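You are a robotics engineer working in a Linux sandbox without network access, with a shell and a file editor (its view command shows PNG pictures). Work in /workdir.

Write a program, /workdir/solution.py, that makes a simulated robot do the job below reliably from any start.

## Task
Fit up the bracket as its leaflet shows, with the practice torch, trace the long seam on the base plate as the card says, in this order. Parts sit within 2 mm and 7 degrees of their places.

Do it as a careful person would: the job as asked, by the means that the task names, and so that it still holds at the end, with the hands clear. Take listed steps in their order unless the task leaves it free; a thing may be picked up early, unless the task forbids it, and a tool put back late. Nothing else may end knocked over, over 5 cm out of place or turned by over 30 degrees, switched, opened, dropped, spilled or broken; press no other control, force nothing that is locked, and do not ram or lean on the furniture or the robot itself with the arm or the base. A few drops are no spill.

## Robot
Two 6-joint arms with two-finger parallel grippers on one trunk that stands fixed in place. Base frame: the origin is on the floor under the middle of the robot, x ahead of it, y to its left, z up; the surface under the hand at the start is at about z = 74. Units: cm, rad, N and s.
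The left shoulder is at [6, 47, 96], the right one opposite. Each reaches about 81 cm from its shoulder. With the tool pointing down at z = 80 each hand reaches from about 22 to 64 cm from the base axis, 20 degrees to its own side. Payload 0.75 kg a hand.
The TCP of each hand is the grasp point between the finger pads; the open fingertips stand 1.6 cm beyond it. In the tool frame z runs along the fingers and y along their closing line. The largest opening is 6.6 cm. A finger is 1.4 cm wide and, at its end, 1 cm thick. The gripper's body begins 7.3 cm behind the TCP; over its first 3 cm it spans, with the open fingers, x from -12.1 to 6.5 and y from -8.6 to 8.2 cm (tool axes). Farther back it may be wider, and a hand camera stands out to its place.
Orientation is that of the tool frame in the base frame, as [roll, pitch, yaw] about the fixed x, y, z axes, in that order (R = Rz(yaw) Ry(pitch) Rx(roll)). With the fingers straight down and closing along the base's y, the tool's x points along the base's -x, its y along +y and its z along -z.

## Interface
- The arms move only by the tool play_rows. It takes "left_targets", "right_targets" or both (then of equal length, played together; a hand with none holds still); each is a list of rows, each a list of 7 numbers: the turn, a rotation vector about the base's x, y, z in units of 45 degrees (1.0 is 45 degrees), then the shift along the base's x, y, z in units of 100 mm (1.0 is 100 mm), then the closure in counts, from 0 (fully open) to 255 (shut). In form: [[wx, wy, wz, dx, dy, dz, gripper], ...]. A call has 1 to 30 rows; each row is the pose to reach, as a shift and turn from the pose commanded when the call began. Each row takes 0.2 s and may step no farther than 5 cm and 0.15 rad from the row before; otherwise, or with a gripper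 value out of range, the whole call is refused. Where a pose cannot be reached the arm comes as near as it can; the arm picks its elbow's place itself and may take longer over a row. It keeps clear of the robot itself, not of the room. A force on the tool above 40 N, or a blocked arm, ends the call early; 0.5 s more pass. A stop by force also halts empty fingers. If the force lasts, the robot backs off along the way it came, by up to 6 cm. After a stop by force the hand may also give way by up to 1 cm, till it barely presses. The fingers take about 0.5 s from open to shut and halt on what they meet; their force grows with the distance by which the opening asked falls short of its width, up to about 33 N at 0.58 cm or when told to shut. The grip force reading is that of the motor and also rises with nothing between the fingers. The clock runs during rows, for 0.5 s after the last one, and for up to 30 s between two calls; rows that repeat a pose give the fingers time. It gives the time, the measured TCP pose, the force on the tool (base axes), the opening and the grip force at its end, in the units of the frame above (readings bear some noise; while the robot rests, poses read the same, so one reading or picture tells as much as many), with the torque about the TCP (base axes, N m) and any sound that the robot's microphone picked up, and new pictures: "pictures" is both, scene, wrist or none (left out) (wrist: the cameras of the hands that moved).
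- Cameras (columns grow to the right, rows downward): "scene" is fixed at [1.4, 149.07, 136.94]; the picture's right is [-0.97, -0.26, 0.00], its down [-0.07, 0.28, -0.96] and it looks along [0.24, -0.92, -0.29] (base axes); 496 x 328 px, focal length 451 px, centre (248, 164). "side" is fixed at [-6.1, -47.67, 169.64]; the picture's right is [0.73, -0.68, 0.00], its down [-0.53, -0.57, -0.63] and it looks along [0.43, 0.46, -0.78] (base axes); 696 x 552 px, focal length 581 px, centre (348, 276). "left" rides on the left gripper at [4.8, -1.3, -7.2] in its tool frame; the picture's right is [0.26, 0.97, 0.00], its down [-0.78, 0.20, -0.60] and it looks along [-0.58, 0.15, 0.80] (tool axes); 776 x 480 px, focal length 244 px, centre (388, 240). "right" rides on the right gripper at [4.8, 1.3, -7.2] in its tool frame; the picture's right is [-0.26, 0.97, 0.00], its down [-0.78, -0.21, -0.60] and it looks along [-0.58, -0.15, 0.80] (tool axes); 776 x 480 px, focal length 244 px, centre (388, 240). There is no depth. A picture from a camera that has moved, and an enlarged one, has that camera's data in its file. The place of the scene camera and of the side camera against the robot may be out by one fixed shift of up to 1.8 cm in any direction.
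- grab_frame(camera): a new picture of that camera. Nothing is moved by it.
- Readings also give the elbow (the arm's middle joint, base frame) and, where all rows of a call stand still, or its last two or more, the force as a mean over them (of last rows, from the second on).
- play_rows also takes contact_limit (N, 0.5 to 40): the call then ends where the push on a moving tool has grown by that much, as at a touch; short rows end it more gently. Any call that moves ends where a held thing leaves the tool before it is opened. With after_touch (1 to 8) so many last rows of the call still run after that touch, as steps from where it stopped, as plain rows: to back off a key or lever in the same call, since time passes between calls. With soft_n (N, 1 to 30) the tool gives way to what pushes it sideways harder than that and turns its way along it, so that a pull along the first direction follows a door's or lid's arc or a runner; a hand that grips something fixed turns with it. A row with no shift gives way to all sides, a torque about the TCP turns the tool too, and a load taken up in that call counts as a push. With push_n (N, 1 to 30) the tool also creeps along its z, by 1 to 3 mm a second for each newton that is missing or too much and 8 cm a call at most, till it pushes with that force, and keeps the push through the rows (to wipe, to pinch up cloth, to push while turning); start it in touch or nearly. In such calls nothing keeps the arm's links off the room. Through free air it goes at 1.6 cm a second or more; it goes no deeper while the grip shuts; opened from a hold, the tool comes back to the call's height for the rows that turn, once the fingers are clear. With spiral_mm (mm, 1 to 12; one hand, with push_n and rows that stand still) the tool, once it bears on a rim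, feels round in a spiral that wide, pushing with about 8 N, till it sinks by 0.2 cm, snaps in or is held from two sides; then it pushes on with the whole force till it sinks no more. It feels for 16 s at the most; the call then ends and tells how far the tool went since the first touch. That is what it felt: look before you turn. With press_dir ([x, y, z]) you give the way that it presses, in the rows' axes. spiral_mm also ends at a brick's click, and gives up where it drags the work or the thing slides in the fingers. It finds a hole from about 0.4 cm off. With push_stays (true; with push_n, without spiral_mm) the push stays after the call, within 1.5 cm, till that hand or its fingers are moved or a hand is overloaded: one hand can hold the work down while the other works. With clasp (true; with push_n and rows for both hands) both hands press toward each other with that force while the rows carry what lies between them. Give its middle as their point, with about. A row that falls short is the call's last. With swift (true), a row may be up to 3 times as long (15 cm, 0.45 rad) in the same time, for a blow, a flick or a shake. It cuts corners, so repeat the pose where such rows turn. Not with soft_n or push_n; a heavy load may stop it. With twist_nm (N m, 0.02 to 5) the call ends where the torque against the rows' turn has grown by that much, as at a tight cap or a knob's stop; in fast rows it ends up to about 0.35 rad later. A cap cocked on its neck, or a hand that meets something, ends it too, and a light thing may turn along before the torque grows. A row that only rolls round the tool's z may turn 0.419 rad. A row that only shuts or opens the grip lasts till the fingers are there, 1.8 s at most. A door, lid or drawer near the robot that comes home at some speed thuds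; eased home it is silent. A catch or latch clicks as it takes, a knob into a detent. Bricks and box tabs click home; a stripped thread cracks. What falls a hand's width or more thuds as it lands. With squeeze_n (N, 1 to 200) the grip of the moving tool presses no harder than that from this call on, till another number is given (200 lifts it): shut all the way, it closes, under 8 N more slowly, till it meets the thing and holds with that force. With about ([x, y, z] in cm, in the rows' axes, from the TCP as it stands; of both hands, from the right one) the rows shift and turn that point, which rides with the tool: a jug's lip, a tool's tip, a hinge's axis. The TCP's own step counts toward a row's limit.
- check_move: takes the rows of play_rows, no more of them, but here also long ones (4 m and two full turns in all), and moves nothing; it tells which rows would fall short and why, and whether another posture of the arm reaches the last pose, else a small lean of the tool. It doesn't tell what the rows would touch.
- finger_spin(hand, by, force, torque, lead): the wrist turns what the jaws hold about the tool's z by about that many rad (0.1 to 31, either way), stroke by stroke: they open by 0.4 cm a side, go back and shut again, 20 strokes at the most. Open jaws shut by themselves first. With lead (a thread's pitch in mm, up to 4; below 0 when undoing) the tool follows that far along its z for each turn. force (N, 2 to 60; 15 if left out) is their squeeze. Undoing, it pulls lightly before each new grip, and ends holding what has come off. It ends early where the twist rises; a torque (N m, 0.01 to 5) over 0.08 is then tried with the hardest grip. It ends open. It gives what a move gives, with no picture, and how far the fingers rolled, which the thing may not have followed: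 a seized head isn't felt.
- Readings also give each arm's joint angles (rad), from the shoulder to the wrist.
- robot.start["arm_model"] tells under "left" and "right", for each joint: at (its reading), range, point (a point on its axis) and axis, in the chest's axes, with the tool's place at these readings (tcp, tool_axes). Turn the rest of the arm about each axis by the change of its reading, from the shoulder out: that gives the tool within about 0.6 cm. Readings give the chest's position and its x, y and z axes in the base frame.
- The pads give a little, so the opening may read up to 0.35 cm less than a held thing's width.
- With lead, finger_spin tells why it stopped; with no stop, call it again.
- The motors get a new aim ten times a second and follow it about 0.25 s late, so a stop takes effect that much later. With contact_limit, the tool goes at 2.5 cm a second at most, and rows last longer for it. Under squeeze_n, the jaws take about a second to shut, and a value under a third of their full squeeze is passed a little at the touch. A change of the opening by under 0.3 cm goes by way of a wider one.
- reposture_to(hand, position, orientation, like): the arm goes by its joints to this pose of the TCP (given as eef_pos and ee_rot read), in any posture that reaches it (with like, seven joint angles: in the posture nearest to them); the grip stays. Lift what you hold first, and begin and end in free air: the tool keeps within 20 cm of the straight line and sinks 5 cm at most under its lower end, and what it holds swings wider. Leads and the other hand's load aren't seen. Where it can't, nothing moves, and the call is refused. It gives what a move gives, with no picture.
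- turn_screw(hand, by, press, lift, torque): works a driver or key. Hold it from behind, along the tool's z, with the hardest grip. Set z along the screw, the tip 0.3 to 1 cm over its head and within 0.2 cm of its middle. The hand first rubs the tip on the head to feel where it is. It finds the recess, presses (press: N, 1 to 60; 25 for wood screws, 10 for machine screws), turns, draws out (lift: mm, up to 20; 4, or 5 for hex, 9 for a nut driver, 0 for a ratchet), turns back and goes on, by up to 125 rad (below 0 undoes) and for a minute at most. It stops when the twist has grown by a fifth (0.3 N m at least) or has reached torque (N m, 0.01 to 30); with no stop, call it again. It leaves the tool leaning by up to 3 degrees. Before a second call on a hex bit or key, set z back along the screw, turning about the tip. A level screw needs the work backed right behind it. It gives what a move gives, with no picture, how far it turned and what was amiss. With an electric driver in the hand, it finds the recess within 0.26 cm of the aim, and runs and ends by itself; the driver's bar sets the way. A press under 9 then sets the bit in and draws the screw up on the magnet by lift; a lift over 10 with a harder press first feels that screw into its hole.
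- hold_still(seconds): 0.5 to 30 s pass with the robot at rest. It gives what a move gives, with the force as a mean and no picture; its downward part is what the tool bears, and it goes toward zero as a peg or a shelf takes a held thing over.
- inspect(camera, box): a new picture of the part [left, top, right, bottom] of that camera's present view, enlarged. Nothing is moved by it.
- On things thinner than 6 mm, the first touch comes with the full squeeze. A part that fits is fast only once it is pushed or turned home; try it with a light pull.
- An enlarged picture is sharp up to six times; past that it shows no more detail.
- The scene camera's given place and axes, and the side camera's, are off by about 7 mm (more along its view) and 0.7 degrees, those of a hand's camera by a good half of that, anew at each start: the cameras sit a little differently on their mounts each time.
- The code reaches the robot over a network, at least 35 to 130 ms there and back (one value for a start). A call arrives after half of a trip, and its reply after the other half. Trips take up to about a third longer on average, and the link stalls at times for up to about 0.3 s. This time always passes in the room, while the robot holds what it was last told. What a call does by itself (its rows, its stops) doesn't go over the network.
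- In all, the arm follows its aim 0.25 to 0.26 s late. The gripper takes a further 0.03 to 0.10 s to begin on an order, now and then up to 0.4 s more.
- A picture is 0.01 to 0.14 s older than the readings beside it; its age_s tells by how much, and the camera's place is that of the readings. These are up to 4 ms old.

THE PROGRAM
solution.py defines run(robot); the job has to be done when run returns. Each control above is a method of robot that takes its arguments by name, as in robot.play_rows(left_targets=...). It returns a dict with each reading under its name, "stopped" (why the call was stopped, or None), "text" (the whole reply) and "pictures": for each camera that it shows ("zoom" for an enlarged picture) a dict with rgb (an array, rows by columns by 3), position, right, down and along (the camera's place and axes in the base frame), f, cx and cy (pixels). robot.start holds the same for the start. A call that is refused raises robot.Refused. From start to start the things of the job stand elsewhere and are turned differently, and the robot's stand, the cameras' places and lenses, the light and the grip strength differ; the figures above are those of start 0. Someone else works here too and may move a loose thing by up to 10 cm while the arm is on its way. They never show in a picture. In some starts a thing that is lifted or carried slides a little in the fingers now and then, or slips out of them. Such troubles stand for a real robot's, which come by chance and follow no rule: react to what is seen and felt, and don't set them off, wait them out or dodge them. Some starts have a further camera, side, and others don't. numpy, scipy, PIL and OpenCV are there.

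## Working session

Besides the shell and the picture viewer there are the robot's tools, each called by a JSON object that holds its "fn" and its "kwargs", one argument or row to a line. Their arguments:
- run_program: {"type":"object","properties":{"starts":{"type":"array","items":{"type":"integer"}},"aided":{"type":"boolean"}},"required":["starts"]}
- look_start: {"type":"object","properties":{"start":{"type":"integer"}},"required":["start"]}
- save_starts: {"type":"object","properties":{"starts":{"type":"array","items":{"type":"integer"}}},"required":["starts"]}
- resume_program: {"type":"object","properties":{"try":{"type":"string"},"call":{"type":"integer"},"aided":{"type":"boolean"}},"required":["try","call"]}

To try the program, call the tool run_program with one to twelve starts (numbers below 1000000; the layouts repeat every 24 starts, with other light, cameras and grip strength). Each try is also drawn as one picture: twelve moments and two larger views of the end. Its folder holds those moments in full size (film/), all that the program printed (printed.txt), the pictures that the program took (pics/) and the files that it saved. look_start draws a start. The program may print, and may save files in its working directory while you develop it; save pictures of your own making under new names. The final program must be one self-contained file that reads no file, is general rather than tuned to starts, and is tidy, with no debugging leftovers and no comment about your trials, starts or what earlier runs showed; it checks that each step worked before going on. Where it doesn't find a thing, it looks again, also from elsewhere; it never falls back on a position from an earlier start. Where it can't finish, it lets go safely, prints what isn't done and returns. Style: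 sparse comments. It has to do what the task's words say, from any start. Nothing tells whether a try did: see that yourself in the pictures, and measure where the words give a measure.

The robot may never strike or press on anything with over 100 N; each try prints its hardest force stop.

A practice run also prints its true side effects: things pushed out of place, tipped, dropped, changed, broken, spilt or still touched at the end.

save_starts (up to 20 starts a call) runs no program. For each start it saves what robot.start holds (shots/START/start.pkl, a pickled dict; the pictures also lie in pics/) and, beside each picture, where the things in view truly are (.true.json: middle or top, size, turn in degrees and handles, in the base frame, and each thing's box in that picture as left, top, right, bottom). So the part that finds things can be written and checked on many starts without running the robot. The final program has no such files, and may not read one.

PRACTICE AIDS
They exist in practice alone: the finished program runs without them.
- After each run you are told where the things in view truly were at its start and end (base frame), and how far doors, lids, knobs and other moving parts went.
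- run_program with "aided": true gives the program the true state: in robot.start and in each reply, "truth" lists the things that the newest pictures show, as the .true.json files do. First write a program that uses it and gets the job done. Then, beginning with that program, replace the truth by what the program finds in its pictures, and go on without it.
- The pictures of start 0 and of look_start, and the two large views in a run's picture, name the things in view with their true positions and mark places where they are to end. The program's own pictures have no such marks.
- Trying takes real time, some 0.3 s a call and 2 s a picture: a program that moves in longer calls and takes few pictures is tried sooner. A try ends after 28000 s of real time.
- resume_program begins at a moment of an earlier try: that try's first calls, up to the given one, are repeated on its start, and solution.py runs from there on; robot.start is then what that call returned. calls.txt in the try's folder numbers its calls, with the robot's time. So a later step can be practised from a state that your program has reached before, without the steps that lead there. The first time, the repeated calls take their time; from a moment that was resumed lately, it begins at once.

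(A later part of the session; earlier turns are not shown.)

```bash
cd /workdir; cat src/g_rig.py src/j_grasps.py
```

```text
# ---------------------------------------------------------------- moving the arms

class Arm:
    """One arm's readings, and the lead that its commands need over its sticking joints."""

    def __init__(self, hand, reply):
        self.hand, self.closure, self.bias = hand, 0, np.zeros(6)
        self.read(reply)
        self.aim = self.q

    def read(self, reply):
        self.pose = pose(reply[self.hand + '_eef_pos'], Rotation.from_euler('xyz', reply[self.hand + '_ee_rot']).as_matrix())
        self.q, self.angles = joints_for(self.hand, self.pose), reply[self.hand + '_joint angles']
        if np.isnan(self.q).any():
            self.q = np.delete(self.angles, 2) * ([-1, 1, 1, -1, 1, -1] if self.hand == 'left' else 1)
        self.width = reply[self.hand + '_width']
        self.force = np.array(reply[self.hand + '_contact_force'])

    def aims_for(self, path, rest, weight):
        """Joint commands, a row each, for a path. At rest they lie amid the friction, where the joints do not creep."""
        path = np.vstack([[self.q] * 3, path] + [path[-1]] * 3 * rest)
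        recent = (path[3:] - path[:-3]) / 3 + path[3:] - path[2:-1]
        aims = [self.aim]
        for aim in path[3:] + joint_lag(self.hand, path[3:], np.tanh(recent / 0.0005), weight) + self.bias:
            shift, turn = gap(*tool_at(self.hand, [aim, aims[-1]]))
            aims.extend(np.linspace(aims[-1], aim, int(max(shift / 4.5, turn / 0.12)) + 2)[1:])
        return np.array(aims[1:])

    def stopped_on(self, aims, why):
        """Work out where a stop left the command."""
        self.bias, line = np.zeros(6), np.vstack([self.aim, aims])
        line = np.linspace(line[:-1], line[1:], 12).reshape(-1, 6)
        nearest = line[gap(tool_at(self.hand, line), self.pose)[0].argmin()]
        self.aim = nearest if "row's line" in why else self.q


class Rig:
    def __init__(self, robot):
        self.robot, self.belief, self.rng = robot, Belief(), np.random.default_rng(0)
        self.arms = {hand: Arm(hand, robot.start) for hand in HANDS}
        self.things = []
        self.where = self.belief.where
        for hand, arm in self.arms.items():
            self.belief.unknowns(hand + ' errors', 36)
            self.belief.put(hand, None, arm.pose, *WOBBLE)
            self.belief.rewrite(hand, self.error_map(hand, 1, tool_error(hand, arm.q, np.eye(36)).T))
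            for q in USUAL_POSTURES * ([-1, 1, 1, -1, 1, -1] if hand == 'left' else 1):
                self.belief.measure(self.error_map(hand, 0, tool_error(hand, q, np.eye(36)).T)[3:], np.zeros(3), 0.8)
        self.take_readings(robot.start)

    def error_map(self, hand, keep, F):
        J = np.zeros((6, len(self.belief.P)))
        J[:, self.belief.span[hand]], J[:, self.belief.span[hand + ' errors']] = keep * np.eye(6), F
        return J

    def take_readings(self, reply):
        for hand, arm in self.arms.items():
            before, wobble = arm.q, self.wobble(hand)
            arm.read(reply)
            keep = self.likeness(before, arm.q) if (before != arm.q).any() else np.ones(6)
            F, F_before = (tool_error(hand, q, np.eye(36)).T for q in (arm.q, before))
            self.belief.fix(hand, None, arm.pose @ nudge(F @ self.belief.values[hand + ' errors'] + keep * wobble))
            self.belief.rewrite(hand, self.error_map(hand, keep, F - keep[:, None] * F_before))
            self.belief.loosen(hand, *np.sqrt(1 - keep[2:4] ** 2) * WOBBLE)
            for k in (-1, 1):
                self.belief.fix(f'{hand} finger {k}', hand, pose(EY * k * arm.width / 2))

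    @staticmethod
    def likeness(a, b):
        return np.exp(-norm(a - b, axis=-1)[..., None] / 0.8) * np.repeat([0.88, 0.99], 3)

    def wobble(self, hand):
        """What is known of the tool's error here, beyond what its parameters tell."""
        arm = self.arms[hand]
        return twist_of(inv(arm.pose) @ self.where(hand)) - tool_error(hand, arm.q, self.belief.values[hand + ' errors'])

    def error_at(self, hand, q):
        wobble = self.likeness(q, self.arms[hand].q) * self.wobble(hand)
        return nudge(tool_error(hand, q, self.belief.values[hand + ' errors']) + wobble)

    def true_pose(self, hand, q):
        return tool_at(hand, q) @ self.error_at(hand, q)

    def joints(self, hand, T, rounds=2):
        """The readings at which the tool truly is at these poses."""
        shape, T = T.shape[:-2], T.reshape(-1, 4, 4)
        q = joints_for(hand, T @ inv(self.error_at(hand, self.arms[hand].q)))
        for _ in range(rounds):
            ok = leeway(q) > -0.3
            q[ok] = joints_for(hand, T[ok] @ inv(self.error_at(hand, q[ok])))
        return q.reshape(shape + (6,))

    def held(self, hand):
        return next((name for name in self.things if self.belief.parent[name] == hand), None)

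    def weight(self, hand):
        return WEIGHT[kind_of(self.held(hand))] if self.held(hand) else 0

    def scenery(self, skip=()):
        return [(STAND, np.eye(4))] + [(shape_of(name), self.where(name)) for name in self.things
                                      if name not in skip and self.belief.parent[name] not in HANDS]

    def arm_bulk(self, hand, skip=()):
        arm, load = self.arms[hand], self.held(hand)
        bulk = hand_bulk(hand, self.where(hand), arm.width) + [(LIMB, T) for T in limbs(hand, arm.q)]
        return bulk + ([(shape_of(load), self.where(load))] if load and load not in skip else [])

    def obstacles(self, hand, skip=()):
        return self.scenery(skip) + self.arm_bulk(other(hand), skip)

    def skin(self, hand):
        load, skin = self.held(hand), hand_skin(hand, self.arms[hand].width)
        return np.vstack([skin, apply(self.where(load, hand), SKINS[kind_of(load)])]) if load else skin

    def room(self, hand, q, skin, obstacles, most=2.5, floor=TABLE):
        """The least clearance of hand and forearm in each of the postures (N, 6)."""
        if len(q) > 400:
            return np.concatenate([self.room(hand, part, skin, obstacles, most, floor) for part in np.array_split(q, 2)])
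        T, forearm = self.true_pose(hand, q), limbs(hand, q)[1]
        points = np.concatenate([apply(T, skin), apply(forearm, FOREARM_SKIN)], 1)
        own = apply(inv(forearm) @ T, skin[norm(skin[:, :2], axis=1) > 6])
        own = norm(own - np.clip(own[..., 2:], 0, 26) * EZ, axis=-1) - 3
        doubt = np.r_[ramp(-skin[:, 2], 2, 8) * 0.4, np.zeros(len(FOREARM_SKIN))]
        return np.minimum((distances(points, obstacles, most + 0.4, floor) - doubt).min(1), own.min(1, initial=most) * 3)

    def play(self, hand, path, rest=True, **options):
        """Follow joint readings, one a row. Gives the last reply."""
        arm = self.arms[hand]
        aims = arm.aims_for(path, rest, self.weight(hand))
        for part in np.array_split(aims, len(aims) // 25 + 1):
            start, poses = tool_at(hand, arm.aim), tool_at(hand, part)
            rows = np.c_[rotvec(poses[:, :3, :3] @ start[:3, :3].T) / (np.pi / 4), (poses[:, :3, 3] - start[:3, 3]) / 10,
                         np.full(len(poses), arm.closure)]
            reply = self.robot.play_rows(**{hand + '_targets': rows.tolist()}, **options)
            self.take_readings(reply)
            if reply['stopped'] or 'push_n' in options:
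                arm.stopped_on(part, reply['stopped'] or '')
                return reply
            arm.aim = part[-1]
        if rest:
            arm.bias = np.clip(arm.bias + 0.5 * (path[-1] - arm.q), -0.012, 0.012)
        return reply

    def restate(self, hand):
        """Rows count from the commanded pose, which no reading gives: command it outright."""
        arm = self.arms[hand]
        T = tool_at(hand, arm.aim)
        self.take_readings(self.robot.reposture_to(
            hand=hand, position=T[:3, 3].tolist(), like=list(arm.angles),
            orientation=Rotation.from_matrix(T[:3, :3]).as_euler('xyz').tolist()))
        arm.bias = np.zeros(6)

    def line(self, hand, start, goal, step=1.0):
        shift, turn = gap(start, goal)
        return self.joints(hand, between(start, goal, int(max(shift, turn * 25) / step) + 1))

    def slide(self, hand, goal, step=1.0, **options):
        """Move the tool in a straight line."""
        path = self.line(hand, self.where(hand), goal, step)
        if leeway(path).min() < -0.1:
            raise Trouble(f'the {hand} hand cannot reach there')
        return self.play(hand, sparing(hand, self.arms[hand].q, path, self.weight(hand)), **options)

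    def settle(self, hand, goal, point=(0, 0, 0), tolerance=0.05, upright=0.4, tries=6):
        """Creep till that point of the tool is where the goal puts it, its height counting by `upright`."""
        arm, point, weights = self.arms[hand], np.asarray(point, float), np.array([2, 2, 2, 1, 1, upright])
        for attempt in range(tries + 1):
            T = self.where(hand)
            miss = np.r_[rotvec(goal[:3, :3] @ T[:3, :3].T), apply(goal, point) - apply(T, point)]
            if attempt == tries or (norm((miss * weights)[3:]) < tolerance and norm(miss[:3]) < 0.015 + tolerance / 20):
                return norm((miss * weights)[3:])
            J = jacobian(hand, arm.q, point)
            for used in ([3, 4, 5], [0, 3, 4, 5], [0, 2, 3, 4, 5], range(6)):
                step = np.zeros(6)
                step[used] = np.linalg.lstsq(J[:, used] * weights[:, None], miss * weights, rcond=1e-3)[0]
                left = (miss - J @ step) * weights
                if norm(left[3:]) < 0.6 * tolerance and norm(left[:3]) < 0.02:
                    break
            path = np.linspace(arm.q, arm.q + step, int(norm(miss[3:]) / 0.6 + norm(miss[:3]) / 0.04) + 2)[1:]
            self.play(hand, sparing(hand, arm.q, path, self.weight(hand)))

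    def grip(self, hand, opening, **options):
        """Open or shut the fingers, a little at a time."""
        arm = self.arms[hand]
        start = min(arm.width + 0.4 * (opening > arm.width), MOST_OPEN)
        widths = np.linspace(start, min(opening, MOST_OPEN), int(abs(opening - start) / 0.8) + 3)[1:]
        rows = [[0, 0, 0, 0, 0, 0, round(255 * (1 - width / MOST_OPEN))] for width in np.r_[widths, widths[-1]]]
        arm.closure = rows[-1][-1]
        reply = self.robot.play_rows(**{hand + '_targets': rows}, **options)
        self.take_readings(reply)
        return self.arms[hand].width

    def steps(self, hand, a, b):
        shift, turn = gap(*tool_at(hand, [a, b]))
        return np.linspace(a, b, int(max(shift / 2.2, turn / 0.085, abs(a - b).max() / 0.085)) + 2)[1:]

    def route(self, hand, goal):
        """A path of joint readings to the goal that keeps clear of everything, or None."""
        start, skin, obstacles = self.arms[hand].q, self.skin(hand), self.obstacles(hand)
        ends = self.true_pose(hand, np.array([start, goal]))
        end_room = self.room(hand, np.array([start, goal]), skin, obstacles)

        def clear(path):
            away = norm(self.true_pose(hand, path)[:, None, :3, 3] - ends[:, :3, 3], axis=-1)
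            need = np.minimum(2.0, (end_room - 0.25 + 0.15 * away).min(1))
            return self.room(hand, path, skin, obstacles) >= need

        ups = [shifted(T, way * d) for T in ends for way in (EZ, -T[:3, 2], unit(SHOULDER[hand] + 25 * EZ - T[:3, 3]))
               for d in (4, 9, 16)]
        blends = start + (goal - start) * self.rng.uniform(0, 1, (90, 6))
        blends += self.rng.normal(size=blends.shape) * [0.3, 0.3, 0.3, 0.3, 0.3, 0.3] - [0, 0.2, 0, 0, 0, 0]
        if shoulder_load(hand, start, self.weight(hand)) > MOST_LIFT:
            folds = self.rng.uniform([-0.1, 0, -0.8, -0.8, -0.4, -0.3], [0.1, 0, 0.1, 0.8, 1.8, 0.3], (150, 6))
            folds = start + folds * self.rng.uniform(0.1, 1, (150, 1)) ** 0.5
            blends = np.vstack([blends, folds, folds[:40] - [0, 0.3, -0.2, 0, 0, 0]])
        nodes = np.vstack([self.joints(hand, np.array(ups)), blends])
        nodes = nodes[leeway(nodes) > 0]
        nodes = np.vstack([start, goal, nodes[clear(nodes)]])
        lengths = norm((nodes[:, None] - nodes) * [2.5, 2.5, 2, 1, 1, 0.5], axis=-1) + 0.15
        loads = [shoulder_load(hand, nodes[:, None] * (1 - s) + nodes * s, self.weight(hand)) for s in (0, 0.5, 1)]
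        lengths += 12 * (np.max(loads, 0) - MOST_LIFT).clip(0) * ramp(nodes[:, None, 1] - nodes[:, 1], 0, 0.03)
        checked = set()
        for _ in range(400):
            before = dijkstra(lengths.T, indices=1, return_predecessors=True)[1]
            if before[0] < 0:
                break
            order = [0]
            while order[-1] != 1:
                order.append(before[order[-1]])
            for a, b in zip(order, order[1:]):
                if (a, b) not in checked and not clear(self.steps(hand, nodes[a], nodes[b])).all():
                    lengths[a, b] = lengths[b, a] = 0
                    break
                checked.add((a, b))
            else:
                return np.vstack([self.steps(hand, nodes[a], nodes[b]) for a, b in zip(order, order[1:])])
        return None

    def travel(self, hand, goal):
        path = self.route(hand, goal)
        if path is None:
            raise Trouble(f'no free way for the {hand} arm')
        stopped = self.play(hand, path)['stopped']
        if stopped:
            raise Trouble(f'the {hand} arm was stopped: {stopped}')


# ---------------------------------------------------------------- ways to hold and to lay down each thing

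PAD_END, PAD_HALF_WIDTH, BACK_OFF = 1.6, 0.7, 4.0
Grasp = namedtuple('Grasp', 'pose width opening cost')
CENTRE_OF_MASS = {'base': (0, 0, 0), 'web': (0, 0, 2.9), 'gusset': (0.3, 0, 1.9), 'end': (0.2, 0, 2.9),
                  'pin': (0, 0, 1.0), 'torch': (0, 2, 0)}
DEEP, SHALLOW = (2.0, 2.9), (0.42, 0.8, 1.1, 1.45, 2.0)


def box_outline(a0, a1, b0, b1):
    return [(a0, b0), (a1, b0), (a1, b1), (a0, b1)]


# Where the pads can bear: closing axis, middle along it, width, outline in the other two axes, offsets, depths, cost.
PATCHES = {
    'base': [(1, 0, 5.8, box_outline(-11, 11, -0.3, 0.3), (-1.5, -0.9, 0, 0.9, 1.5), SHALLOW, 0),
             (2, 0, 0.6, box_outline(-11, 11, -2.9, 2.9), (0,), (3.2,), 1)],
    'web': [(1, 0, 0.5, WEB, (-3, -1.5, 0, 1.5, 3), DEEP, 0),
            (2, 3, 6, box_outline(-1, 1, -0.25, 0.25), (0,), SHALLOW[:3], 1)],
    'gusset': [(1, 0, 0.5, GUSSET, (-1.5, -0.75, 0, 0.75, 1.5), (1.5, 2.2), 0),
               (0, 0, 3.7, box_outline(-0.25, 0.25, 0, 1.4), (-1.2, -0.8, 0, 0.8, 1.2), SHALLOW[:3], 1)],
    'end': [(1, 0, 0.5, END_PLATE, (-1.8, -0.9, 0, 0.9, 1.8), DEEP, 0),
            (0, 0, 5.2, box_outline(-0.25, 0.25, 0, 3.4), (-0.7, 0, 0.7), SHALLOW[:3], 1)],
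    'pin': [(1, 0, 1.8, box_outline(-0.15, 0.15, 0, 2.3), (-0.35, 0, 0.35), (0.8, 1.1, 1.5, 1.9), 0),
            (1, 0, 0.8, box_outline(-0.15, 0.15, -2, 0), (-2.5, 0, 2.5), (0.9, 1.5), 1)],
    'torch': [(0, 0, 3, box_outline(-5.5, 5.5, -0.9, 0.9), (-2.5, 0, 2.5), (1.9, 2.7), 0),
              (2, 0, 3, box_outline(-0.9, 0.9, -5.5, 5.5), (-2.5, 0, 2.5), (1.9, 2.7), 0)],
}


def patch_grasps(kind, axis, middle, width, outline, offsets, depths, extra):
    plane, closing = np.delete(np.eye(3), axis, 0), np.eye(3)[axis]
    centre = plane @ CENTRE_OF_MASS[kind]
    low, high, heft = np.min(outline, 0), np.max(outline, 0), 0.12 + WEIGHT[kind] / 7
    points = grid(*(np.arange(a + 0.05, b, 0.1) for a, b in zip(low, high)))
    sides = ConvexHull(outline).equations
    points = points[(points @ sides[:, :2].T + sides[:, 2]).max(1) < 0] - centre
    for angle, offset, depth in itertools.product(rad(np.arange(0, 360, 15)), offsets, depths):
        along, across = np.array([np.cos(angle), np.sin(angle)]), np.array([-np.sin(angle), np.cos(angle)])
        strip = points[abs(points @ across - offset) < PAD_HALF_WIDTH]
        if not len(strip):
            continue
        tip = (strip @ along).min() + depth
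        borne = strip[strip @ along < tip]
        sure = ((borne @ along < tip - 0.2) & (abs(borne @ across - offset) < PAD_HALF_WIDTH - 0.15)).mean()
        lever, moment = norm(borne - borne.mean(0), axis=1).mean(), norm(borne.mean(0)) * heft
        cost = extra + (0.3 + 0.35 * moment) / (lever + 1e-3) + 1.5 * (1 - sure) + (0.5 + heft) * ramp(depth, 2.2, 0.3)
        if cost < 5.2 and len(borne) > 20:
            place = (centre + offset * across + (tip - PAD_END) * along) @ plane + middle * closing
            for flip in (-1, 1):
                yield pose(place, tool_axes(along @ plane, closing * flip)), width, min(width + 1.6, MOST_OPEN), cost


@functools.cache
def grasps_of(kind):
    found = [grasp for patch in PATCHES[kind] for grasp in patch_grasps(kind, *patch)]
    thing = [(SHAPES[kind], np.eye(4))]
    found = [grasp for grasp in found if all(
        distances(apply(grasp[0], hand_skin(hand, grasp[1] + 0.5)), thing, 1, -99).min() > 0.2 for hand in HANDS)]
    return Grasp(*map(np.array, zip(*found)))


def backed(T, distance=BACK_OFF):
    return T @ pose(-distance * EZ)


def like_poses(kind):
    """The turns that leave a thing looking the same."""
    return spun(EZ, rad(np.arange(0, 360, 20 if kind == 'pin' else 360)))


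def lying(kind, R):
    """The thing so turned, on the plane z = 0, with its centre of mass over the origin."""
    T = pose(R=R)
    return shifted(T, -np.r_[apply(T, CENTRE_OF_MASS[kind])[:2], apply(T, SHAPES[kind].corners)[:, 2].min()])


ON_EDGE = [rot(EX * np.pi / 2), rot(-EX * np.pi / 2)]
RESTS = {kind: [lying(kind, R) for R in turns] for kind, turns in {
    'base': [np.eye(3), rot(EX * np.pi)], 'web': ON_EDGE, 'gusset': ON_EDGE, 'end': ON_EDGE,
    'pin': [np.eye(3), rot(EY * np.pi / 2), rot(EX * np.pi)],
    'torch': [rot(EX * rad(13.3)), rot(EY * np.pi / 2), rot(-EY * np.pi / 2)]}.items()}
WORK_SPACE = Shape().solid(grid((-14, 14), (-7, 6), (0, 12)), None)
```

```bash
cd /workdir; cat src/k_plan.py src/m_skills.py src/p_job.py
```

```text
# ---------------------------------------------------------------- planning

HANDOVER, LAY_DOWN, LIFT, LEAST_ROOM = 2.0, 5.0, 3.0, 0.1
Step = namedtuple('Step', 'action hand grasp run')


def with_lift(places, drag=np.zeros(3)):
    return np.stack([places, shifted(places, drag + LIFT * EZ)], -3)


def strain(hand, q, kind, lifts=True):
    """The cost of postures near the joints' limits, or near what the shoulder can lift."""
    cost, ok = np.full(len(q), np.inf), leeway(q) > 0.04
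    excess = (shoulder_load(hand, q[ok], WEIGHT[kind]) - MOST_LIFT + 0.6).clip(0)
    cost[ok] = 2 * ramp(leeway(q[ok]), 0.45, 0.04) ** 2 + (2.5 * excess ** 2 if lifts else 0.6 * excess)
    return cost


def squeeze(room):
    return np.where(room > LEAST_ROOM, 1.5 * ramp(room, 0.65, LEAST_ROOM) ** 2, np.inf)


class Planner(Eyes):
    def fits(self, hand, name, grasps, runs, opens=True, lifts=False):
        """The cost of each grasp on each run of places (runs, stations, 4, 4); infinite where it does not fit."""
        run, grasp = np.indices((len(runs), len(grasps.pose))).reshape(2, -1)
        stations = [(0, BACK_OFF)] * opens + [(k, 0) for k in range(runs.shape[1])]
        postures, cost = np.zeros((len(run), 0, 6)), np.zeros(len(run))
        for k, back in stations:
            tools = runs[run, k] @ backed(grasps.pose[grasp], back)
            q = np.full((len(run), 6), np.nan)
            high = apply(tools, PALM[hand].corners[:16])[..., 2].min(1) > TABLE + 0.5
            q[high] = self.joints(hand, tools[high], 1)
            postures = np.concatenate([postures, q[:, None]], 1)
            cost = np.maximum(cost, strain(hand, q, kind_of(name), lifts and k > 0))
            keep = np.isfinite(cost) & (abs(q - postures[:, -2:][:, 0]).max(1) < 1.2)
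            run, grasp, postures, cost = run[keep], grasp[keep], postures[keep], cost[keep]
        obstacles, room = self.scenery([name]), np.ones(len(run))
        for (k, back), q in zip(stations, np.swapaxes(postures, 0, 1)):
            openings = (grasps.opening if opens and k == 0 else grasps.width)[grasp]
            for opening in np.unique(openings):
                some = (openings == opening) & (room > LEAST_ROOM)
                room[some] = np.minimum(room[some], self.room(hand, q[some], hand_skin(hand, opening), obstacles, 1))
        costs = np.full((len(runs), len(grasps.pose)), np.inf)
        costs[run, grasp] = cost + squeeze(room)
        return costs

    def fits_at(self, hand, name, grasps, places, drag=np.zeros(3)):
        """The same for picking up or laying down at each place; also gives the runs of the best of its like poses."""
        runs = with_lift(places[:, None] @ like_poses(kind_of(name)), drag)
        costs = self.fits(hand, name, grasps, runs.reshape(-1, 2, 4, 4), lifts=True).reshape(runs.shape[:2] + (-1,))
        return costs.min(1), runs[np.arange(len(places))[:, None], costs.argmin(1)]

    def meeting_places(self, name, grasps):
        """Poses in the air for a handover, and each hand's cost for each grasp there."""
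        rng = np.random.default_rng(0)
        turns = Rotation.random(500, rng).as_matrix()
        places = pose(rng.uniform([30, -10, 86], [42, 10, 93], (500, 3)), turns) @ pose(-np.array(CENTRE_OF_MASS[kind_of(name)]))
        costs = np.full((2, len(places), len(grasps.pose)), np.inf, 'f4')
        for h, hand in enumerate(HANDS):
            along = turns @ grasps.pose[:, :3, 2].T
            place, grasp = np.nonzero((along[:, 2] < 0.1) & (along[:, 1] * np.sign(SHOULDER[hand][1]) < 0.2))
            tools = places[place] @ grasps.pose[grasp]
            low = apply(tools, PALM[hand].corners)[..., 2].min(1) < TABLE + 10
            costs[h, place, grasp] = strain(hand, joints_for(hand, backed(tools, BACK_OFF / 2)), kind_of(name)) + 3 * low
        return places, costs

    def free_places(self, name, count=3):
        """Ways to lay a thing on clear parts of the table, away from the jig."""
        kind, obstacles = kind_of(name), self.scenery([name])
        spots = grid(np.arange(32, 56, 2.5), np.arange(-45, 30, 2.5), [TABLE])
        turns = spun(EZ, rad(np.arange(0, 360, 30)))
        places = []
        for rest in RESTS[kind]:
            options = pose(spots)[:, None] @ (turns if kind != 'pin' or abs(rest[2, 2]) < 0.9 else turns[:1]) @ rest
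            points = apply(options, SKINS[kind][::len(SKINS[kind]) // 40 + 1])
            room = distances(points, obstacles, 7, 0).min(-1)
            room = np.minimum(room, np.minimum(points[..., 0].min(-1) - 26, 66 - points[..., 0].max(-1)))
            room = np.minimum(room, distances(points, [(WORK_SPACE, self.where('jig'))], 7, 0).min(-1))
            merit = np.where(room > 1, room, -99) - 0.12 * norm(spots[:, :2] - [38, -8], axis=1)[:, None]
            for _ in range(count):
                best = merit.argmax(0)
                places += [options[spot, k] for k, spot in enumerate(best) if merit[spot, k] > -50]
                merit[norm(spots[:, None] - spots[best], axis=-1) < 15] = -99
        return np.array(places).reshape(-1, 4, 4)

    def liftings(self, name):
        """Ways to take a thing up, as a lean and a drag: the web tips in its slots, the base plate may be drawn nearer."""
        parent = self.belief.parent[name]
        if parent in HANDS:
            return []
        if name == 'web' and parent == 'board':
            return [(lean, np.zeros(3)) for lean in rad([0, -12, 12, -22, 22])]
        drags = np.vstack([ring([0, 0, 0], EZ, length, 12) for length in (4, 8)]) if name == 'base' and not parent else []
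        points, obstacles = apply(self.where(name), SKINS[kind_of(name)]), self.scenery([name])
        return [(0, np.zeros(3))] + [(0, drag) for drag in drags if (points + drag)[:, 0].mean() > 28
                                     and distances(points + drag, obstacles, 1, 0).min() > 0.5]

    def plan(self, name, runs, opens=True):
        """The first step on the cheapest way to hold a thing so that it can go along one of the runs, and the cost."""
        kind, holder = kind_of(name), self.belief.parent[name]
        grasps = grasps_of(kind)
        if holder in HANDS:
            now = self.where(holder, name), self.arms[holder].width, min(self.arms[holder].width + 1.6, MOST_OPEN), 0
            grasps = Grasp(*(np.concatenate([values, [value]]) for values, value in zip(grasps, now)))
        ends = np.array([self.fits(hand, name, grasps, runs, opens) for hand in HANDS])
        finish, cost, first = ends.min(1), np.full((2, len(grasps.pose)), np.inf), {}

        def step(action, h, j, place):
            return Step(action, HANDS[h], Grasp(*(values[j] for values in grasps)), place)

        if holder in HANDS:
            cost[HANDS.index(holder), -1] = 0
            grasps.cost[-1] = np.inf
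        for (h, hand), (lean, drag) in itertools.product(enumerate(HANDS), self.liftings(name)):
            wide = grasps._replace(opening=grasps.opening + abs(lean) * 11)
            costs, lifts = self.fits_at(hand, name, wide, self.where(name) @ spun(EX, [lean]), drag)
            offer = np.where(wide.opening <= MOST_OPEN, costs[0] + grasps.cost + abs(lean) * 5 + norm(drag) ** 0.5 / 2, np.inf)
            for j in np.flatnonzero(offer < cost[h]):
                cost[h, j], first[h, j] = offer[j], Step('pick', hand, Grasp(*(values[j] for values in wide)), lifts[0, j])
        least = (finish + grasps.cost).min()
        guess = grasps.cost + np.minimum(finish, HANDOVER + least)
        waiting = {HANDOVER: np.ones(cost.shape, bool), LAY_DOWN: np.ones(cost.shape, bool)}
        meeting = resting = None
        for _ in range(500):
            total = (cost + finish).min()
            bounds = {price: np.where(open_, cost + price + least, np.inf) for price, open_ in waiting.items()}
            price = min(bounds, key=lambda key: bounds[key].min())
            h, i = np.unravel_index(bounds[price].argmin(), cost.shape)
            if not bounds[price][h, i] < total - 1.0:
                break
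            waiting[price][h, i] = False
            if price == HANDOVER:
                places, costs = meeting = meeting or self.meeting_places(name, grasps)
                both = costs[h, :, i, None] + costs[1 - h]
                offer, best = np.full(cost.shape, np.inf), np.tile(both.argmin(0), (2, 1))
                offer[1 - h] = cost[h, i] + price + both.min(0)
                for j in np.array_split(np.flatnonzero(offer[1 - h] + guess[1 - h] < total), 4):
                    offer[1 - h, j] += crowding(HANDS[h], grasps, i, j)
                places = places[best][:, :, None]
            else:
                if resting is None:
                    spots = self.free_places(name, 2)
                    resting = [self.fits_at(hand, name, grasps, spots) for hand in HANDS]
                both = resting[h][0][:, i, None] + np.array([costs for costs, _ in resting])
                offer, places = cost[h, i] + price + both.min(1), resting[h][1][both.argmin(1), i]
            for k, j in zip(*np.nonzero((offer + guess < total) & (offer + grasps.cost < cost))):
                cost[k, j] = offer[k, j] + grasps.cost[j]
                first[k, j] = first.get((h, i)) or step('pass' if price == HANDOVER else 'lay', k, j, places[k, j])
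        h, j = np.unravel_index((cost + finish).argmin(), cost.shape)
        return first.get((h, j)) or step('finish', h, j, runs[ends[h, :, j].argmin()]), (cost + finish).min()


def crowding(hand, grasps, i, others):
    """The cost of the other hand taking these grasps while this hand has grasp i."""
    bulk, room = hand_bulk(hand, grasps.pose[i], grasps.opening[i]), np.ones(len(others))
    for stride, back in ((7, 0), (1, 0), (2, 1.5)):
        for opening in np.unique(grasps.opening[others]):
            some = (grasps.opening[others] == opening) & (room > LEAST_ROOM)
            skin = hand_skin(other(hand), opening)[::stride]
            gaps = distances(apply(backed(grasps.pose[others[some]], back), skin), bulk, 1.5, -99)
            room[some] = np.minimum(room[some], (gaps - 0.7 * ramp(-skin[:, 2], 0, 7)).min(1))
    return squeeze(room - 0.1)


# ---------------------------------------------------------------- handling

PARKED = {'left': np.array([-0.25, -0.45, 1.9, 0, 1.35, 0]), 'right': np.array([0.25, -0.45, 1.9, 0, 1.35, 0])}
IN_PADS = np.array([[0.15, 1, 0.15], [1, 0.1, 1]])


class Hands(Planner):
    def park(self, hand):
        if abs(self.arms[hand].q - PARKED[hand]).max() > 0.1:
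            self.travel(hand, PARKED[hand])

    def reach(self, hand, T):
        """Travel to a pose, the other arm making way if need be."""
        goal, rival = self.joints(hand, T), other(hand)
        if leeway(goal) < -0.1:
            raise Trouble(f'the {hand} hand cannot reach there')
        if not self.held(rival):
            path = self.steps(hand, self.arms[hand].q, goal)
            if self.room(hand, path, self.skin(hand), [(shape, T) for shape, T in self.arm_bulk(rival)], 4, -99).min() < 4:
                self.park(rival)
        self.travel(hand, goal)
        self.check_hold(hand)

    def check_hold(self, hand):
        name = self.held(hand)
        if name and self.arms[hand].width < 0.12:
            self.belief.attach(name, None)
            raise Lost(name)

    def in_sight(self, camera, eye, points, screens):
        """The share of the points that a camera would see from that pose."""
        local = apply(inv(eye), points)
        seen = self.lenses[camera].shows(local, 15)
        for shape, T in screens:
            seen[seen] &= ~hidden(local[seen], shape, inv(eye) @ T, -0.05)
        return seen.mean()

    def watch(self, hand, points, skip=()):
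        """Bring a free hand to where its camera has a good view of the points, across the other hand's view."""
        middle, count = points.mean(0), 700
        along = unit(unit(middle - SHOULDER[hand]) + self.rng.normal(size=(count, 3)) * 0.6)
        turns = tool_axes(along, np.cross(along, EZ) * -1 + self.rng.normal(size=(count, 3)) * 0.4)
        tools = pose(middle, turns) @ pose(-np.outer(self.rng.uniform(9, 32, count), EZ) - 1.5 * EX)
        q = np.vstack([self.arms[hand].q, self.joints(hand, tools, 1)])
        q = q[leeway(q) > 0.05]
        q = q[self.room(hand, q, hand_skin(hand, MOST_OPEN), self.obstacles(hand), 5) > 4]
        tools = self.true_pose(hand, q)
        eyes = tools @ self.where(hand + ' camera', hand)
        sight = middle - eyes[:, :3, 3]
        crossing = norm(np.cross(unit(sight), unit(middle - self.where(other(hand) + ' camera')[:3, 3])), axis=1)
        merit = (0.4 + crossing) / (norm(sight, axis=1) + 12) * (1 - 0.25 * ramp(abs(q - self.arms[hand].q).max(1), 0, 0.1))
        order = np.argsort(-merit)[:40]
        screens = self.obstacles(hand, skip)
        merit = [merit[k] * self.in_sight(hand, eyes[k], points, screens + hand_bulk(hand, tools[k], self.arms[hand].width))
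                 for k in order]
        for k in order[np.argsort(merit)[::-1][:3]]:
            if (q[k] == self.arms[hand].q).all():
                return
            path = self.route(hand, q[k])
            if path is not None:
                self.play(hand, path)
                return

    def outline(self, name):
        skin = SKINS[kind_of(name)]
        return apply(self.where(name), skin[::len(skin) // 30 + 1])

    def study(self, name, cameras, point=None, span=None):
        """Look at a thing and what is round it. Gives the best share of its edges that was seen."""
        points = self.outline(name)
        point = points.mean(0) if point is None else point
        span = span or np.ptp(points, axis=0).max() + 8
        shares = [self.look(camera, self.things, point, span).get(name) for camera in cameras if camera in self.lenses]
        return max([share for share in shares if share is not None], default=None)

    def find_in_hand(self, name, cameras, **view):
        hand = self.belief.parent[name]
        for turn, shift in ((0.02, 0.08), (0.25, 0.7)):
            self.belief.loosen(name, *IN_PADS * [[turn], [shift]], self.where(hand, name))
            if (self.study(name, cameras, **view) or 0) >= 0.5:
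                return
        raise Lost(name)

    def pick(self, name, hand, grasp, run):
        """Take a thing from where it rests, or from the other hand."""
        giver, like = self.belief.parent[name], inv(self.where(name)) @ run[0]

        def goal():
            return self.where(name) @ like @ grasp.pose

        self.grip(hand, grasp.opening)
        self.reach(hand, backed(goal()))
        if giver in HANDS:
            self.find_in_hand(name, [giver, hand])
        else:
            self.belief.loosen(name, [0, 0, 0.01], [0.1, 0.1, 0.02], pose(R=self.where(name)[:3, :3].T))
            if (self.study(name, [hand]) or 0) < 0.5:
                self.watch(other(hand), self.outline(name), [name])
                if (self.study(name, [other(hand), 'side']) or 0) < 0.5:
                    raise Lost(name)
        back = self.clear_at(hand, name, like @ grasp.pose)
        self.slide(hand, backed(goal(), back))
        self.study(name, [hand, giver])
        self.settle(hand, backed(goal(), back), tolerance=0.1)
        if self.slide(hand, goal(), 0.5, contact_limit=8)['stopped']:
            self.slide(hand, backed(goal()))
            raise Trouble(f'the {hand} hand touched something on its way to the {name}')
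        self.settle(hand, goal(), tolerance=0.08, upright=0.7)
        if apply(goal(), FINGER_SKIN)[:, 2].min() < TABLE + 0.25:
            self.slide(hand, shifted(self.where(hand), -0.2 * EZ), 0.1)
        off = twist_of(inv(self.where(hand)) @ goal()) * [0, 1, 0, 1, 0, 1]
        if abs(self.grip(hand, 0) - grasp.width + 0.1) > 0.35:
            self.let_go(hand, grasp.opening)
            raise Trouble(f'the {hand} hand missed the {name}')
        drag = (run[-1] - run[0])[:3, 3] * [1, 1, 0]
        if norm(drag) > 1:
            self.slide(hand, shifted(self.where(hand), drag + 0.3 * EZ), 0.5)
        self.belief.put(name, hand, nudge(off) @ inv(grasp.pose), *IN_PADS * [[0.04], [0.15]])
        if giver in HANDS:
            self.steady(hand)
            self.let_go(giver, self.arms[giver].width + 1.6)
        else:
            self.slide(hand, shifted(self.where(hand), LIFT * EZ), 0.6)
        self.check_hold(hand)
        self.find_in_hand(name, [hand, giver])

    def clear_at(self, hand, name, tool):
        """How far behind a grasp the fingertips are clear of the thing."""
        skin = apply(inv(tool), SKINS[kind_of(name)])
        return min(PAD_END + 0.4 - skin[abs(skin[:, 0]) < 1.5, 2].min(initial=1), BACK_OFF)

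    def steady(self, hand):
        """Take up or give up a weight without moving."""
        self.play(hand, self.arms[hand].q[None])

    def let_go(self, hand, opening):
        self.steady(hand)
        self.grip(hand, opening)
        self.slide(hand, backed(self.where(hand)), 0.7)

    def bring(self, name, runs, opens=True):
        """Get a thing into a hand that can take it along one of the runs. Gives the hand and the run."""
        for _ in range(8):
            step, cost = self.plan(name, runs(), opens)
            if not np.isfinite(cost):
                break
            if step.action == 'finish':
                return step.hand, step.run
            holder = self.belief.parent[name]
            if step.action == 'lay':
                self.lay(name, holder, step.run[0])
            elif step.action == 'pass':
                self.reach(holder, step.run[0] @ self.where(holder, name))
                self.pick(name, step.hand, step.grasp, [self.where(name)])
            else:
                self.pick(name, step.hand, step.grasp, step.run)
        raise Trouble(f'no way to bring the {name} to its place')

    def lay(self, name, hand, place):
        self.reach(hand, shifted(place, LIFT * EZ) @ self.where(hand, name))
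        self.watch(other(hand), self.outline(name), [name])
        self.find_in_hand(name, [hand, other(hand)])
        self.slide(hand, shifted(place, 0.5 * EZ) @ self.where(hand, name))
        self.settle(hand, shifted(place, 0.5 * EZ) @ self.where(hand, name), tolerance=0.15)
        self.slide(hand, shifted(place, -0.15 * EZ) @ self.where(hand, name), 0.15, contact_limit=3)
        self.belief.put(name, None, place, 0.05, [0.3, 0.3, 0.05])
        self.let_go(hand, self.arms[hand].width + 1.6)

    def seat(self, name, seat):
        hand, run = self.bring(name, lambda: self.where(seat.parent) @ seat_runs(name, seat))
        seated, cameras = inv(self.where(seat.parent)) @ run[0], [hand, other(hand), 'side']

        def tool(height, away=0.0):
            return self.where(seat.parent) @ shifted(seated, height * EZ + away * seat.away) @ self.where(hand, name)

        def foot():
            return apply(self.where(name, hand), -seat.depth * EZ * (name != 'base'))

        self.reach(hand, tool(seat.depth + 2.5, 1.5))
        self.watch(other(hand), apply(run[0] @ inv(self.where(name)), self.outline(name)), [name])
        self.look(hand, self.things)
        self.find_in_hand(name, cameras)
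        self.slide(hand, tool(seat.depth + 0.7, 0.4), 0.6)
        for attempt in range(4):
            self.find_in_hand(name, cameras)
            self.settle(hand, tool(seat.depth + 0.25), foot(), 0.03)
            self.study(name, cameras)
            self.settle(hand, tool(seat.depth + 0.25), foot(), 0.03)
            note('over', twist_of(self.where(name, seat.parent) @ inv(seated)), self.where(name, seat.parent)[:3, 3] - seated[:3, 3])
            self.slide(hand, tool(-0.15), 0.12, contact_limit=4)
            self.find_in_hand(name, cameras)
            miss = apply(self.where(name, seat.parent), SHAPES[kind_of(name)].corners) - apply(seated, SHAPES[kind_of(name)].corners)
            note('down', miss.mean(0), abs(miss).max(0), self.arms[hand].force)
            if miss[:, 2].max() < 0.25 + 0.6 * (kind_of(name) == 'pin'):
                break
            self.slide(hand, shifted(self.where(hand), EZ * (seat.depth + 0.4 - miss[:, 2].min())), 0.4)
        self.belief.put(name, seat.parent, seated, 0.03, 0.15)
        self.let_go(hand, self.arms[hand].width + 1.6)
        self.study(name, cameras)
        note('seated', twist_of(inv(seated) @ self.where(name, seat.parent)))
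        return hand


# ---------------------------------------------------------------- the job

Seat = namedtuple('Seat', 'parent pose depth away')
SEATS = {'base': Seat('jig', pose([0, 0, BLOCK_TOP + 0.3]), 0.8, np.zeros(3)),
         'web': Seat('base', pose([-0.4, 1.6, 0.3]), 0.6, np.zeros(3)),
         'gusset': Seat('base', pose([-5.8, -0.6, 0.3], ACROSS), 0.6, -EY),
         'end': Seat('base', pose([7.14, 0, 0.3], ACROSS), 0.6, EX)}
PIN_SEATS = [Seat('base', pose([x, 0, 0.3]), 2.0, np.zeros(3)) for x in PIN_HOLES]
SEAM = np.array([[-5.55, 1.35, 0.3], [6.89, 1.35, 0.3]])


def seat_runs(name, seat):
    seated = seat.pose @ like_poses(kind_of(name))
    return np.stack([seated, shifted(seated, seat.away + EZ * (seat.depth + 1.5))], 1)


def seam_runs():
    """Poses of the torch on the base plate from the gusset to the end plate, for each slope and each roll about the nozzle."""
    tips = np.linspace(*SEAM + [[0.5, -0.15, 0.15], [-0.5, -0.15, 0.15]], 3)
    runs = []
    for slope, roll in itertools.product(rad([38, 45, 52]), rad(np.arange(0, 360, 15))):
        middle = rot(-EX * (slope - np.pi / 4)) @ rot(NOZZLE * roll)
        side = np.cross(middle @ NOZZLE, EX)
        runs.append([pose(tip, rot(side * lean) @ middle) @ pose(-TIP) for tip, lean in zip(tips, rad([-17, 0, 17]))])
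    return np.array(runs)
```

```bash
cd /workdir; cat src/y_dev.py ex/e2.py ex/e3.py jl.py ov.py dv.py ed.py mk.py
```

```text
# ================================================================ DEV ONLY
import pickle, time, traceback, sys
np.set_printoptions(precision=2, suppress=True, linewidth=200)


class Recorder:
    def __init__(self, robot):
        self.robot, self.start, self.Refused, self.log = robot, robot.start, robot.Refused, [('start', {}, self.slim(robot.start))]
        self.truth = robot.start.get('truth')
        self.last = robot.start

    def slim(self, r):
        r = dict(r)
        r['pictures'] = {k: {**v, 'rgb': cv2.imencode('.jpg', v['rgb'], [cv2.IMWRITE_JPEG_QUALITY, 97, cv2.IMWRITE_JPEG_SAMPLING_FACTOR, cv2.IMWRITE_JPEG_SAMPLING_FACTOR_444])[1]} for k, v in (r.get('pictures') or {}).items()}
        return r

    def __getattr__(self, name):
        def call(**kw):
            r = getattr(self.robot, name)(**kw)
            self.log.append((name, kw, self.slim(r)))
            if r.get('truth'): self.truth = r['truth']
            if 'clock' in r and 'left_eef_pos' in r: self.last = r
            if r.get('stopped'): note('STOP', r['stopped'][:150])
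            return r
        return call


REC = None
TRACE = []
def note(*a):
    TRACE.append(' '.join([f'[{len(REC.log) - 1 if REC else 0}]'] + [str(x) for x in a]))


def overlay(rig, picture, names, found):
    im = picture.rgb.copy()
    im = (255 * (im / 255) ** 0.7).astype('u1')
    screens = rig.screens(picture.camera)
    for n in names:
        shape = FINGERS[int(n.split()[-1])][0] if 'finger' in n else shape_of(n)
        T = rig.where(n, picture.camera + ' camera')
        m = edges_in_view(picture, shape, T, [b for k, b in screens if k != n], 400)
        col = (0, 255, 0) if found.get(n, 0) >= 0.5 else (255, 0, 255)
        for u in picture.pixels(apply(T, m[:, :3])): cv2.circle(im, tuple(int(round(a * 16)) for a in u), 12, col, -1, cv2.LINE_AA, 4)
    cv2.putText(im, f'{len(REC.log) - 1} {picture.camera} ' + ' '.join(f'{k}:{v:.2f}' for k, v in found.items()), (4, 16), 0, 0.5, (255, 255, 0), 1, cv2.LINE_AA)
    cv2.imwrite(f'o{len(REC.log) - 1:04d}_{picture.camera}.jpg', im[..., ::-1])


_observe = Eyes.observe
def observe(self, picture, names, *a, **k):
    before = {n: self.where(n, picture.camera + ' camera') for n in names}
    found = _observe(self, picture, names, *a, **k)
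    note('see', picture.camera, f'x{picture.f / self.lenses[picture.camera].f:.1f}', ' '.join(
        f"{n}:{v:.2f}/{gap(before[n], self.where(n, picture.camera + ' camera'))[0]:.2f}" for n, v in found.items()))
    overlay(self, picture, names, found)
    return found
Eyes.observe = observe


def harness(robot, body):
    global REC
    REC = Recorder(robot)
    t = time.process_time()
    try:
        body(REC)
    except Exception:
        note(traceback.format_exc()); print(traceback.format_exc()[-600:])
    note('cpu', round(time.process_time() - t))
    pickle.dump(REC.log, open('log.pkl', 'wb'))
    pickle.dump(STATES, open('states.pkl', 'wb'))
    open('trace.txt', 'w').write('\n'.join(TRACE) + '\n')


JIGS = [(51,-17),(55,-20),(53,-9),(46,-3),(51,-22),(53,-16),(51.5,-19.2),(52,-13),(50,-16),(57,-17),(51.9,-19),(49,-19),(54,-21),(51,-19),(57,-4),(50,-9),(57,-24),(47,-15),(56,6),(52,-13),(58,-21),(47,-18),(51.5,-19),(52,-20)]


def traced(cls, name, describe):
    inner = getattr(cls, name)
    def outer(self, *a, **k):
        t = time.process_time()
        result = inner(self, *a, **k)
        note(name, describe(self, result, *a, **k), f'({time.process_time() - t:.1f}s)' if time.process_time() - t > 1 else '')
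        return result
    setattr(cls, name, outer)


def tilt_of(T): return round(np.degrees(np.arccos(-T[2, 2])))
traced(Planner, 'plan', lambda s, r, n, *a: f'{n} {r[1]:.1f} {r[0].action} {r[0].hand} w{r[0].grasp.width:.1f} c{r[0].grasp.cost:.1f} z{r[0].grasp.pose[:3, 2]} p{r[0].grasp.pose[:3, 3]}')
traced(Rig, 'travel', lambda s, r, h, q: f'{h} {s.where(h)[:3, 3]} tilt {tilt_of(s.where(h))} q{q}')
traced(Rig, 'settle', lambda s, r, h, *a, **k: f'{h} left {r:.3f}')
traced(Rig, 'grip', lambda s, r, h, o, **k: f'{h} {o:.1f} -> {r} F{s.arms[h].force}')
traced(Rig, 'slide', lambda s, r, h, T, *a, **k: f'{h} miss {s.where(h)[:3, 3] - T[:3, 3]} F{s.arms[h].force} ' + ('SOUND ' + r['text'][-200:] if 'click' in r['text'] or 'thud' in r['text'] else ''))
traced(Hands, 'watch', lambda s, r, h, p, *a: f"{h} dist {norm(s.where(h + ' camera')[:3, 3] - p.mean(0)):.0f}")


STATES = {}
_take = Rig.take_readings
def snapshot(rig):
    import copy
    STATES[len(REC.log) - 1] = copy.deepcopy(dict(belief={**rig.belief.__dict__, 'P': rig.belief.P.astype('f4')}, arms={h: a.__dict__ for h, a in rig.arms.items()}, things=rig.things))
def snapped(cls, name):
    inner = getattr(cls, name)
    def outer(self, *a, **k):
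        snapshot(self)
        return inner(self, *a, **k)
    setattr(cls, name, outer)
snapped(Planner, 'plan'); snapped(Rig, 'route'); snapped(Eyes, 'observe')
def setup(robot,jig):
    r=Hands(robot);b=r.belief
    T=robot.start['truth'];t={x['name']:x for x in T}
    w=t['web plate'];B=pose(np.r_[w['centre'][:2],74],rot(EZ*rad(w['yaw'])))@pose([0,-12,0])
    b.put('board',None,B,[1e-4,1e-4,.02],[.2,.2,1e-3]);b.put('jig',None,pose([*jig,74],rot(EZ*rad(-90))),[1e-4,1e-4,.08],[1,1,1e-3])
    for n in ON_BOARD: b.put(n,'board',ON_BOARD[n],0.01,0.05)
    r.things=['jig','board',*ON_BOARD]
    for h in HANDS: r.park(h);r.restate(h)
    for h in HANDS: r.calibrate(h)
    for h,p,R in (('left',[30,20,98],tool(-20,10)),('right',[32,-25,98],tool(20,10))):
        r.reach(h,pose(p,R));r.look(h,r.things)
    r.look('side',r.things,r.where('jig')[:3,3]+[-3,12,0],45)
    L=[]
    for e in REC.log: L+=e[2].get('truth') or []
    pins={tuple(np.round(x['centre'][:2],0)):x for x in L if x['name']=='red lock pin'}
    for k,p in enumerate(sorted(pins.values(),key=lambda p:-p['centre'][1])):
        b.put(f'pin {k}',None,pose(p['centre'])@pose([0,0,-0.2]),0.005,[0.1,0.1,0.03]);r.things.append(f'pin {k}')
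    p=[x for x in L if x['name']=='practice torch'][0]
    R=rot(EZ*rad(p['yaw']))@rot(EX*rad(p['tilt']))
    b.put('torch',None,pose(p['handles'][0],R),0.02,0.2);r.things.append('torch')
    for h,p,R in (('left',[36,10,92],tool(-10,0)),('right',[42,-18,92],tool(0,-5)),('right',[36,-30,92],tool(60,15))):
        r.reach(h,pose(p,R));r.look(h,r.things)
    note('jig',r.where('jig')[:3,3],'board',r.where('board')[:3,3],B[:3,3])
    return r
DOWN=np.diag([-1.,1,-1])
def tool(yaw=0,pitch=0,roll=0): return rot(EZ*rad(yaw))@rot(-EY*rad(pitch))@rot(EX*rad(roll))@DOWN
def body(robot):
    r=setup(robot,JIGS[22])
    r.seat('base',SEATS['base'])
    r.seat('pin 1',PIN_SEATS[1]);r.seat('pin 0',PIN_SEATS[0])
    for n in ('web','gusset','end'): r.seat(n,SEATS[n])
def run(robot): harness(robot,body)
from dv import *
import sys
np.set_printoptions(precision=1,suppress=True,linewidth=200)
L=pickle.load(open(glob.glob(f'runs/{sys.argv[1]}*')[0]+'/log.pkl','rb'));lo,hi=int(sys.argv[2]),int(sys.argv[3])
cmd={h:readT(L[0][2],h) for h in HANDS};prev={h:readq(L[0][2],h) for h in HANDS}
for i,(n,kw,r) in enumerate(L):
    if n=='reposture_to':
        h=kw['hand'];cmd[h]=pose(kw['position'],Rotation.from_euler('xyz',kw['orientation']).as_matrix());q=readq(r,h)
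        if lo<=i<=hi: print(i,h,'repost',f"t{r['clock']:.1f}",'dq',(q-prev[h])*1e3,'aim-q',(joints_for(h,cmd[h])-q)*1e3)
        prev[h]=q
    if n!='play_rows': continue
    h='left' if 'left_targets' in kw else 'right'
    rows=np.array(kw[h+'_targets']);T=pose(cmd[h][:3,3]+rows[:,3:6]*10,rot(rows[:,:3]*np.pi/4)@cmd[h][:3,:3])
    a=joints_for(h,T);q=readq(r,h)
    if lo<=i<=hi:
        print(i,h,len(rows),f"t{r['clock']:.1f}",'dq',(q-prev[h])*1e3,'aim-q',(a[-1]-q)*1e3,'peak-prev',(a[max(0,len(a)-4)]-prev[h])*1e3, 'load',gravity(*chain(h,q))[1:3],'r%.0f'%norm(readT(r,h)[:2,3]-SHOULDER[h][:2]),'F',np.array(r.get(h+'_mean force') or r[h+'_contact_force']),(r['stopped'] or '')[:60])
    cmd[h]=T[-1];prev[h]=q
    if r['stopped']: cmd[h]=readT(r,h)
import sys,glob
from tools import *
d=glob.glob(f'/workdir/runs/{sys.argv[1]}*')[0];lo,hi=int(sys.argv[2]),int(sys.argv[3])
fs=[f for f in sorted(glob.glob(d+'/o*.jpg')) if lo<=int(f.split('/')[-1][1:5])<=hi and (len(sys.argv)<6 or sys.argv[5] in f)]
ims=[cv2.imread(f)[...,::-1] for f in fs][:20]
cols=min(len(ims),2 if len(ims)<=4 else 3 if len(ims)<=9 else 4)
sheet(ims,cols,'/tmp/a.png',float(sys.argv[4]) if len(sys.argv)>4 else min(1,1800/776/cols));print(len(fs))
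import glob,os
from tools import *
np.set_printoptions(precision=2,suppress=True,linewidth=170)
def source(upto='z'): return ''.join(open(f).read() for f in sorted(glob.glob('/workdir/src/[a-w]_*.py')) if os.path.basename(f)[0]<=upto)
for _f in sorted(glob.glob('/workdir/src/[a-w]_*.py')): exec(compile(open(_f).read(),_f,'exec'))
def draw(picture,items,blockers=[],im=None):
    im=picture.rgb.copy() if im is None else im
    for shape,T,col in items:
        m=edges_in_view(picture,shape,T,[b for b in blockers if b[1] is not T],1500)
        for u in picture.pixels(apply(T,m[:,:3])): cv2.circle(im,tuple(int(round(a*16)) for a in u),10,col,-1,cv2.LINE_AA,4)
    return im
def readT(r,h): return pose(r[h+'_eef_pos'],Rotation.from_euler('xyz',r[h+'_ee_rot']).as_matrix())
def readq(r,h): return joints_for(h,readT(r,h))
class Fake: pass
def restore(run,call,cls=None):
    d=glob.glob(f'/workdir/runs/{run}*')[0];L=pickle.load(open(d+'/log.pkl','rb'));S=pickle.load(open(d+'/states.pkl','rb'))
    f=Fake();f.start=dict(L[0][2]);f.start['pictures']={k:{**v,'rgb':cv2.imdecode(v['rgb'],1)} for k,v in f.start['pictures'].items()}
    r=(cls or globals().get('Job') or Hands)(f);s=S[max(k for k in S if k<=call)]
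    r.belief.__dict__.update(s['belief']);r.belief.P=r.belief.P.astype(float);r.things=s['things']
    for h in HANDS: r.arms[h].__dict__.update(s['arms'][h])
    r.log=L
    return r
def logged_picture(r,call):
    n,kw,rep=r.log[call];v=list(rep['pictures'].values())[0]
    return Picture(kw['camera'],{**v,'rgb':cv2.imdecode(v['rgb'],1)})
def sub(p,*pairs):
    p=p if '/' in p else __import__('glob').glob('/workdir/src/'+p+'_*.py')[0]
    s=open(p).read()
    for a,b in pairs:
        assert a in s,(p,a)
        s=s.replace(a,b)
    open(p,'w').write(s)
def between_marks(p,a,b,new):
    p=p if '/' in p else __import__('glob').glob('/workdir/src/'+p+'_*.py')[0]
    s=open(p).read();i=s.index(a);j=s.index(b,i) if b else len(s)
    open(p,'w').write(s[:i]+new+s[j:])
import sys,glob
src=''.join(open(f).read() for f in sorted(glob.glob('/workdir/src/[a-w]_*.py')))
if len(sys.argv)>1: src+=open('/workdir/src/y_dev.py').read()+''.join('\n'+open(f).read() for f in sys.argv[1:])
compile(src,'solution.py','exec');open('/workdir/solution.py','w').write(src);print(src.count('\n'),'lines')
```

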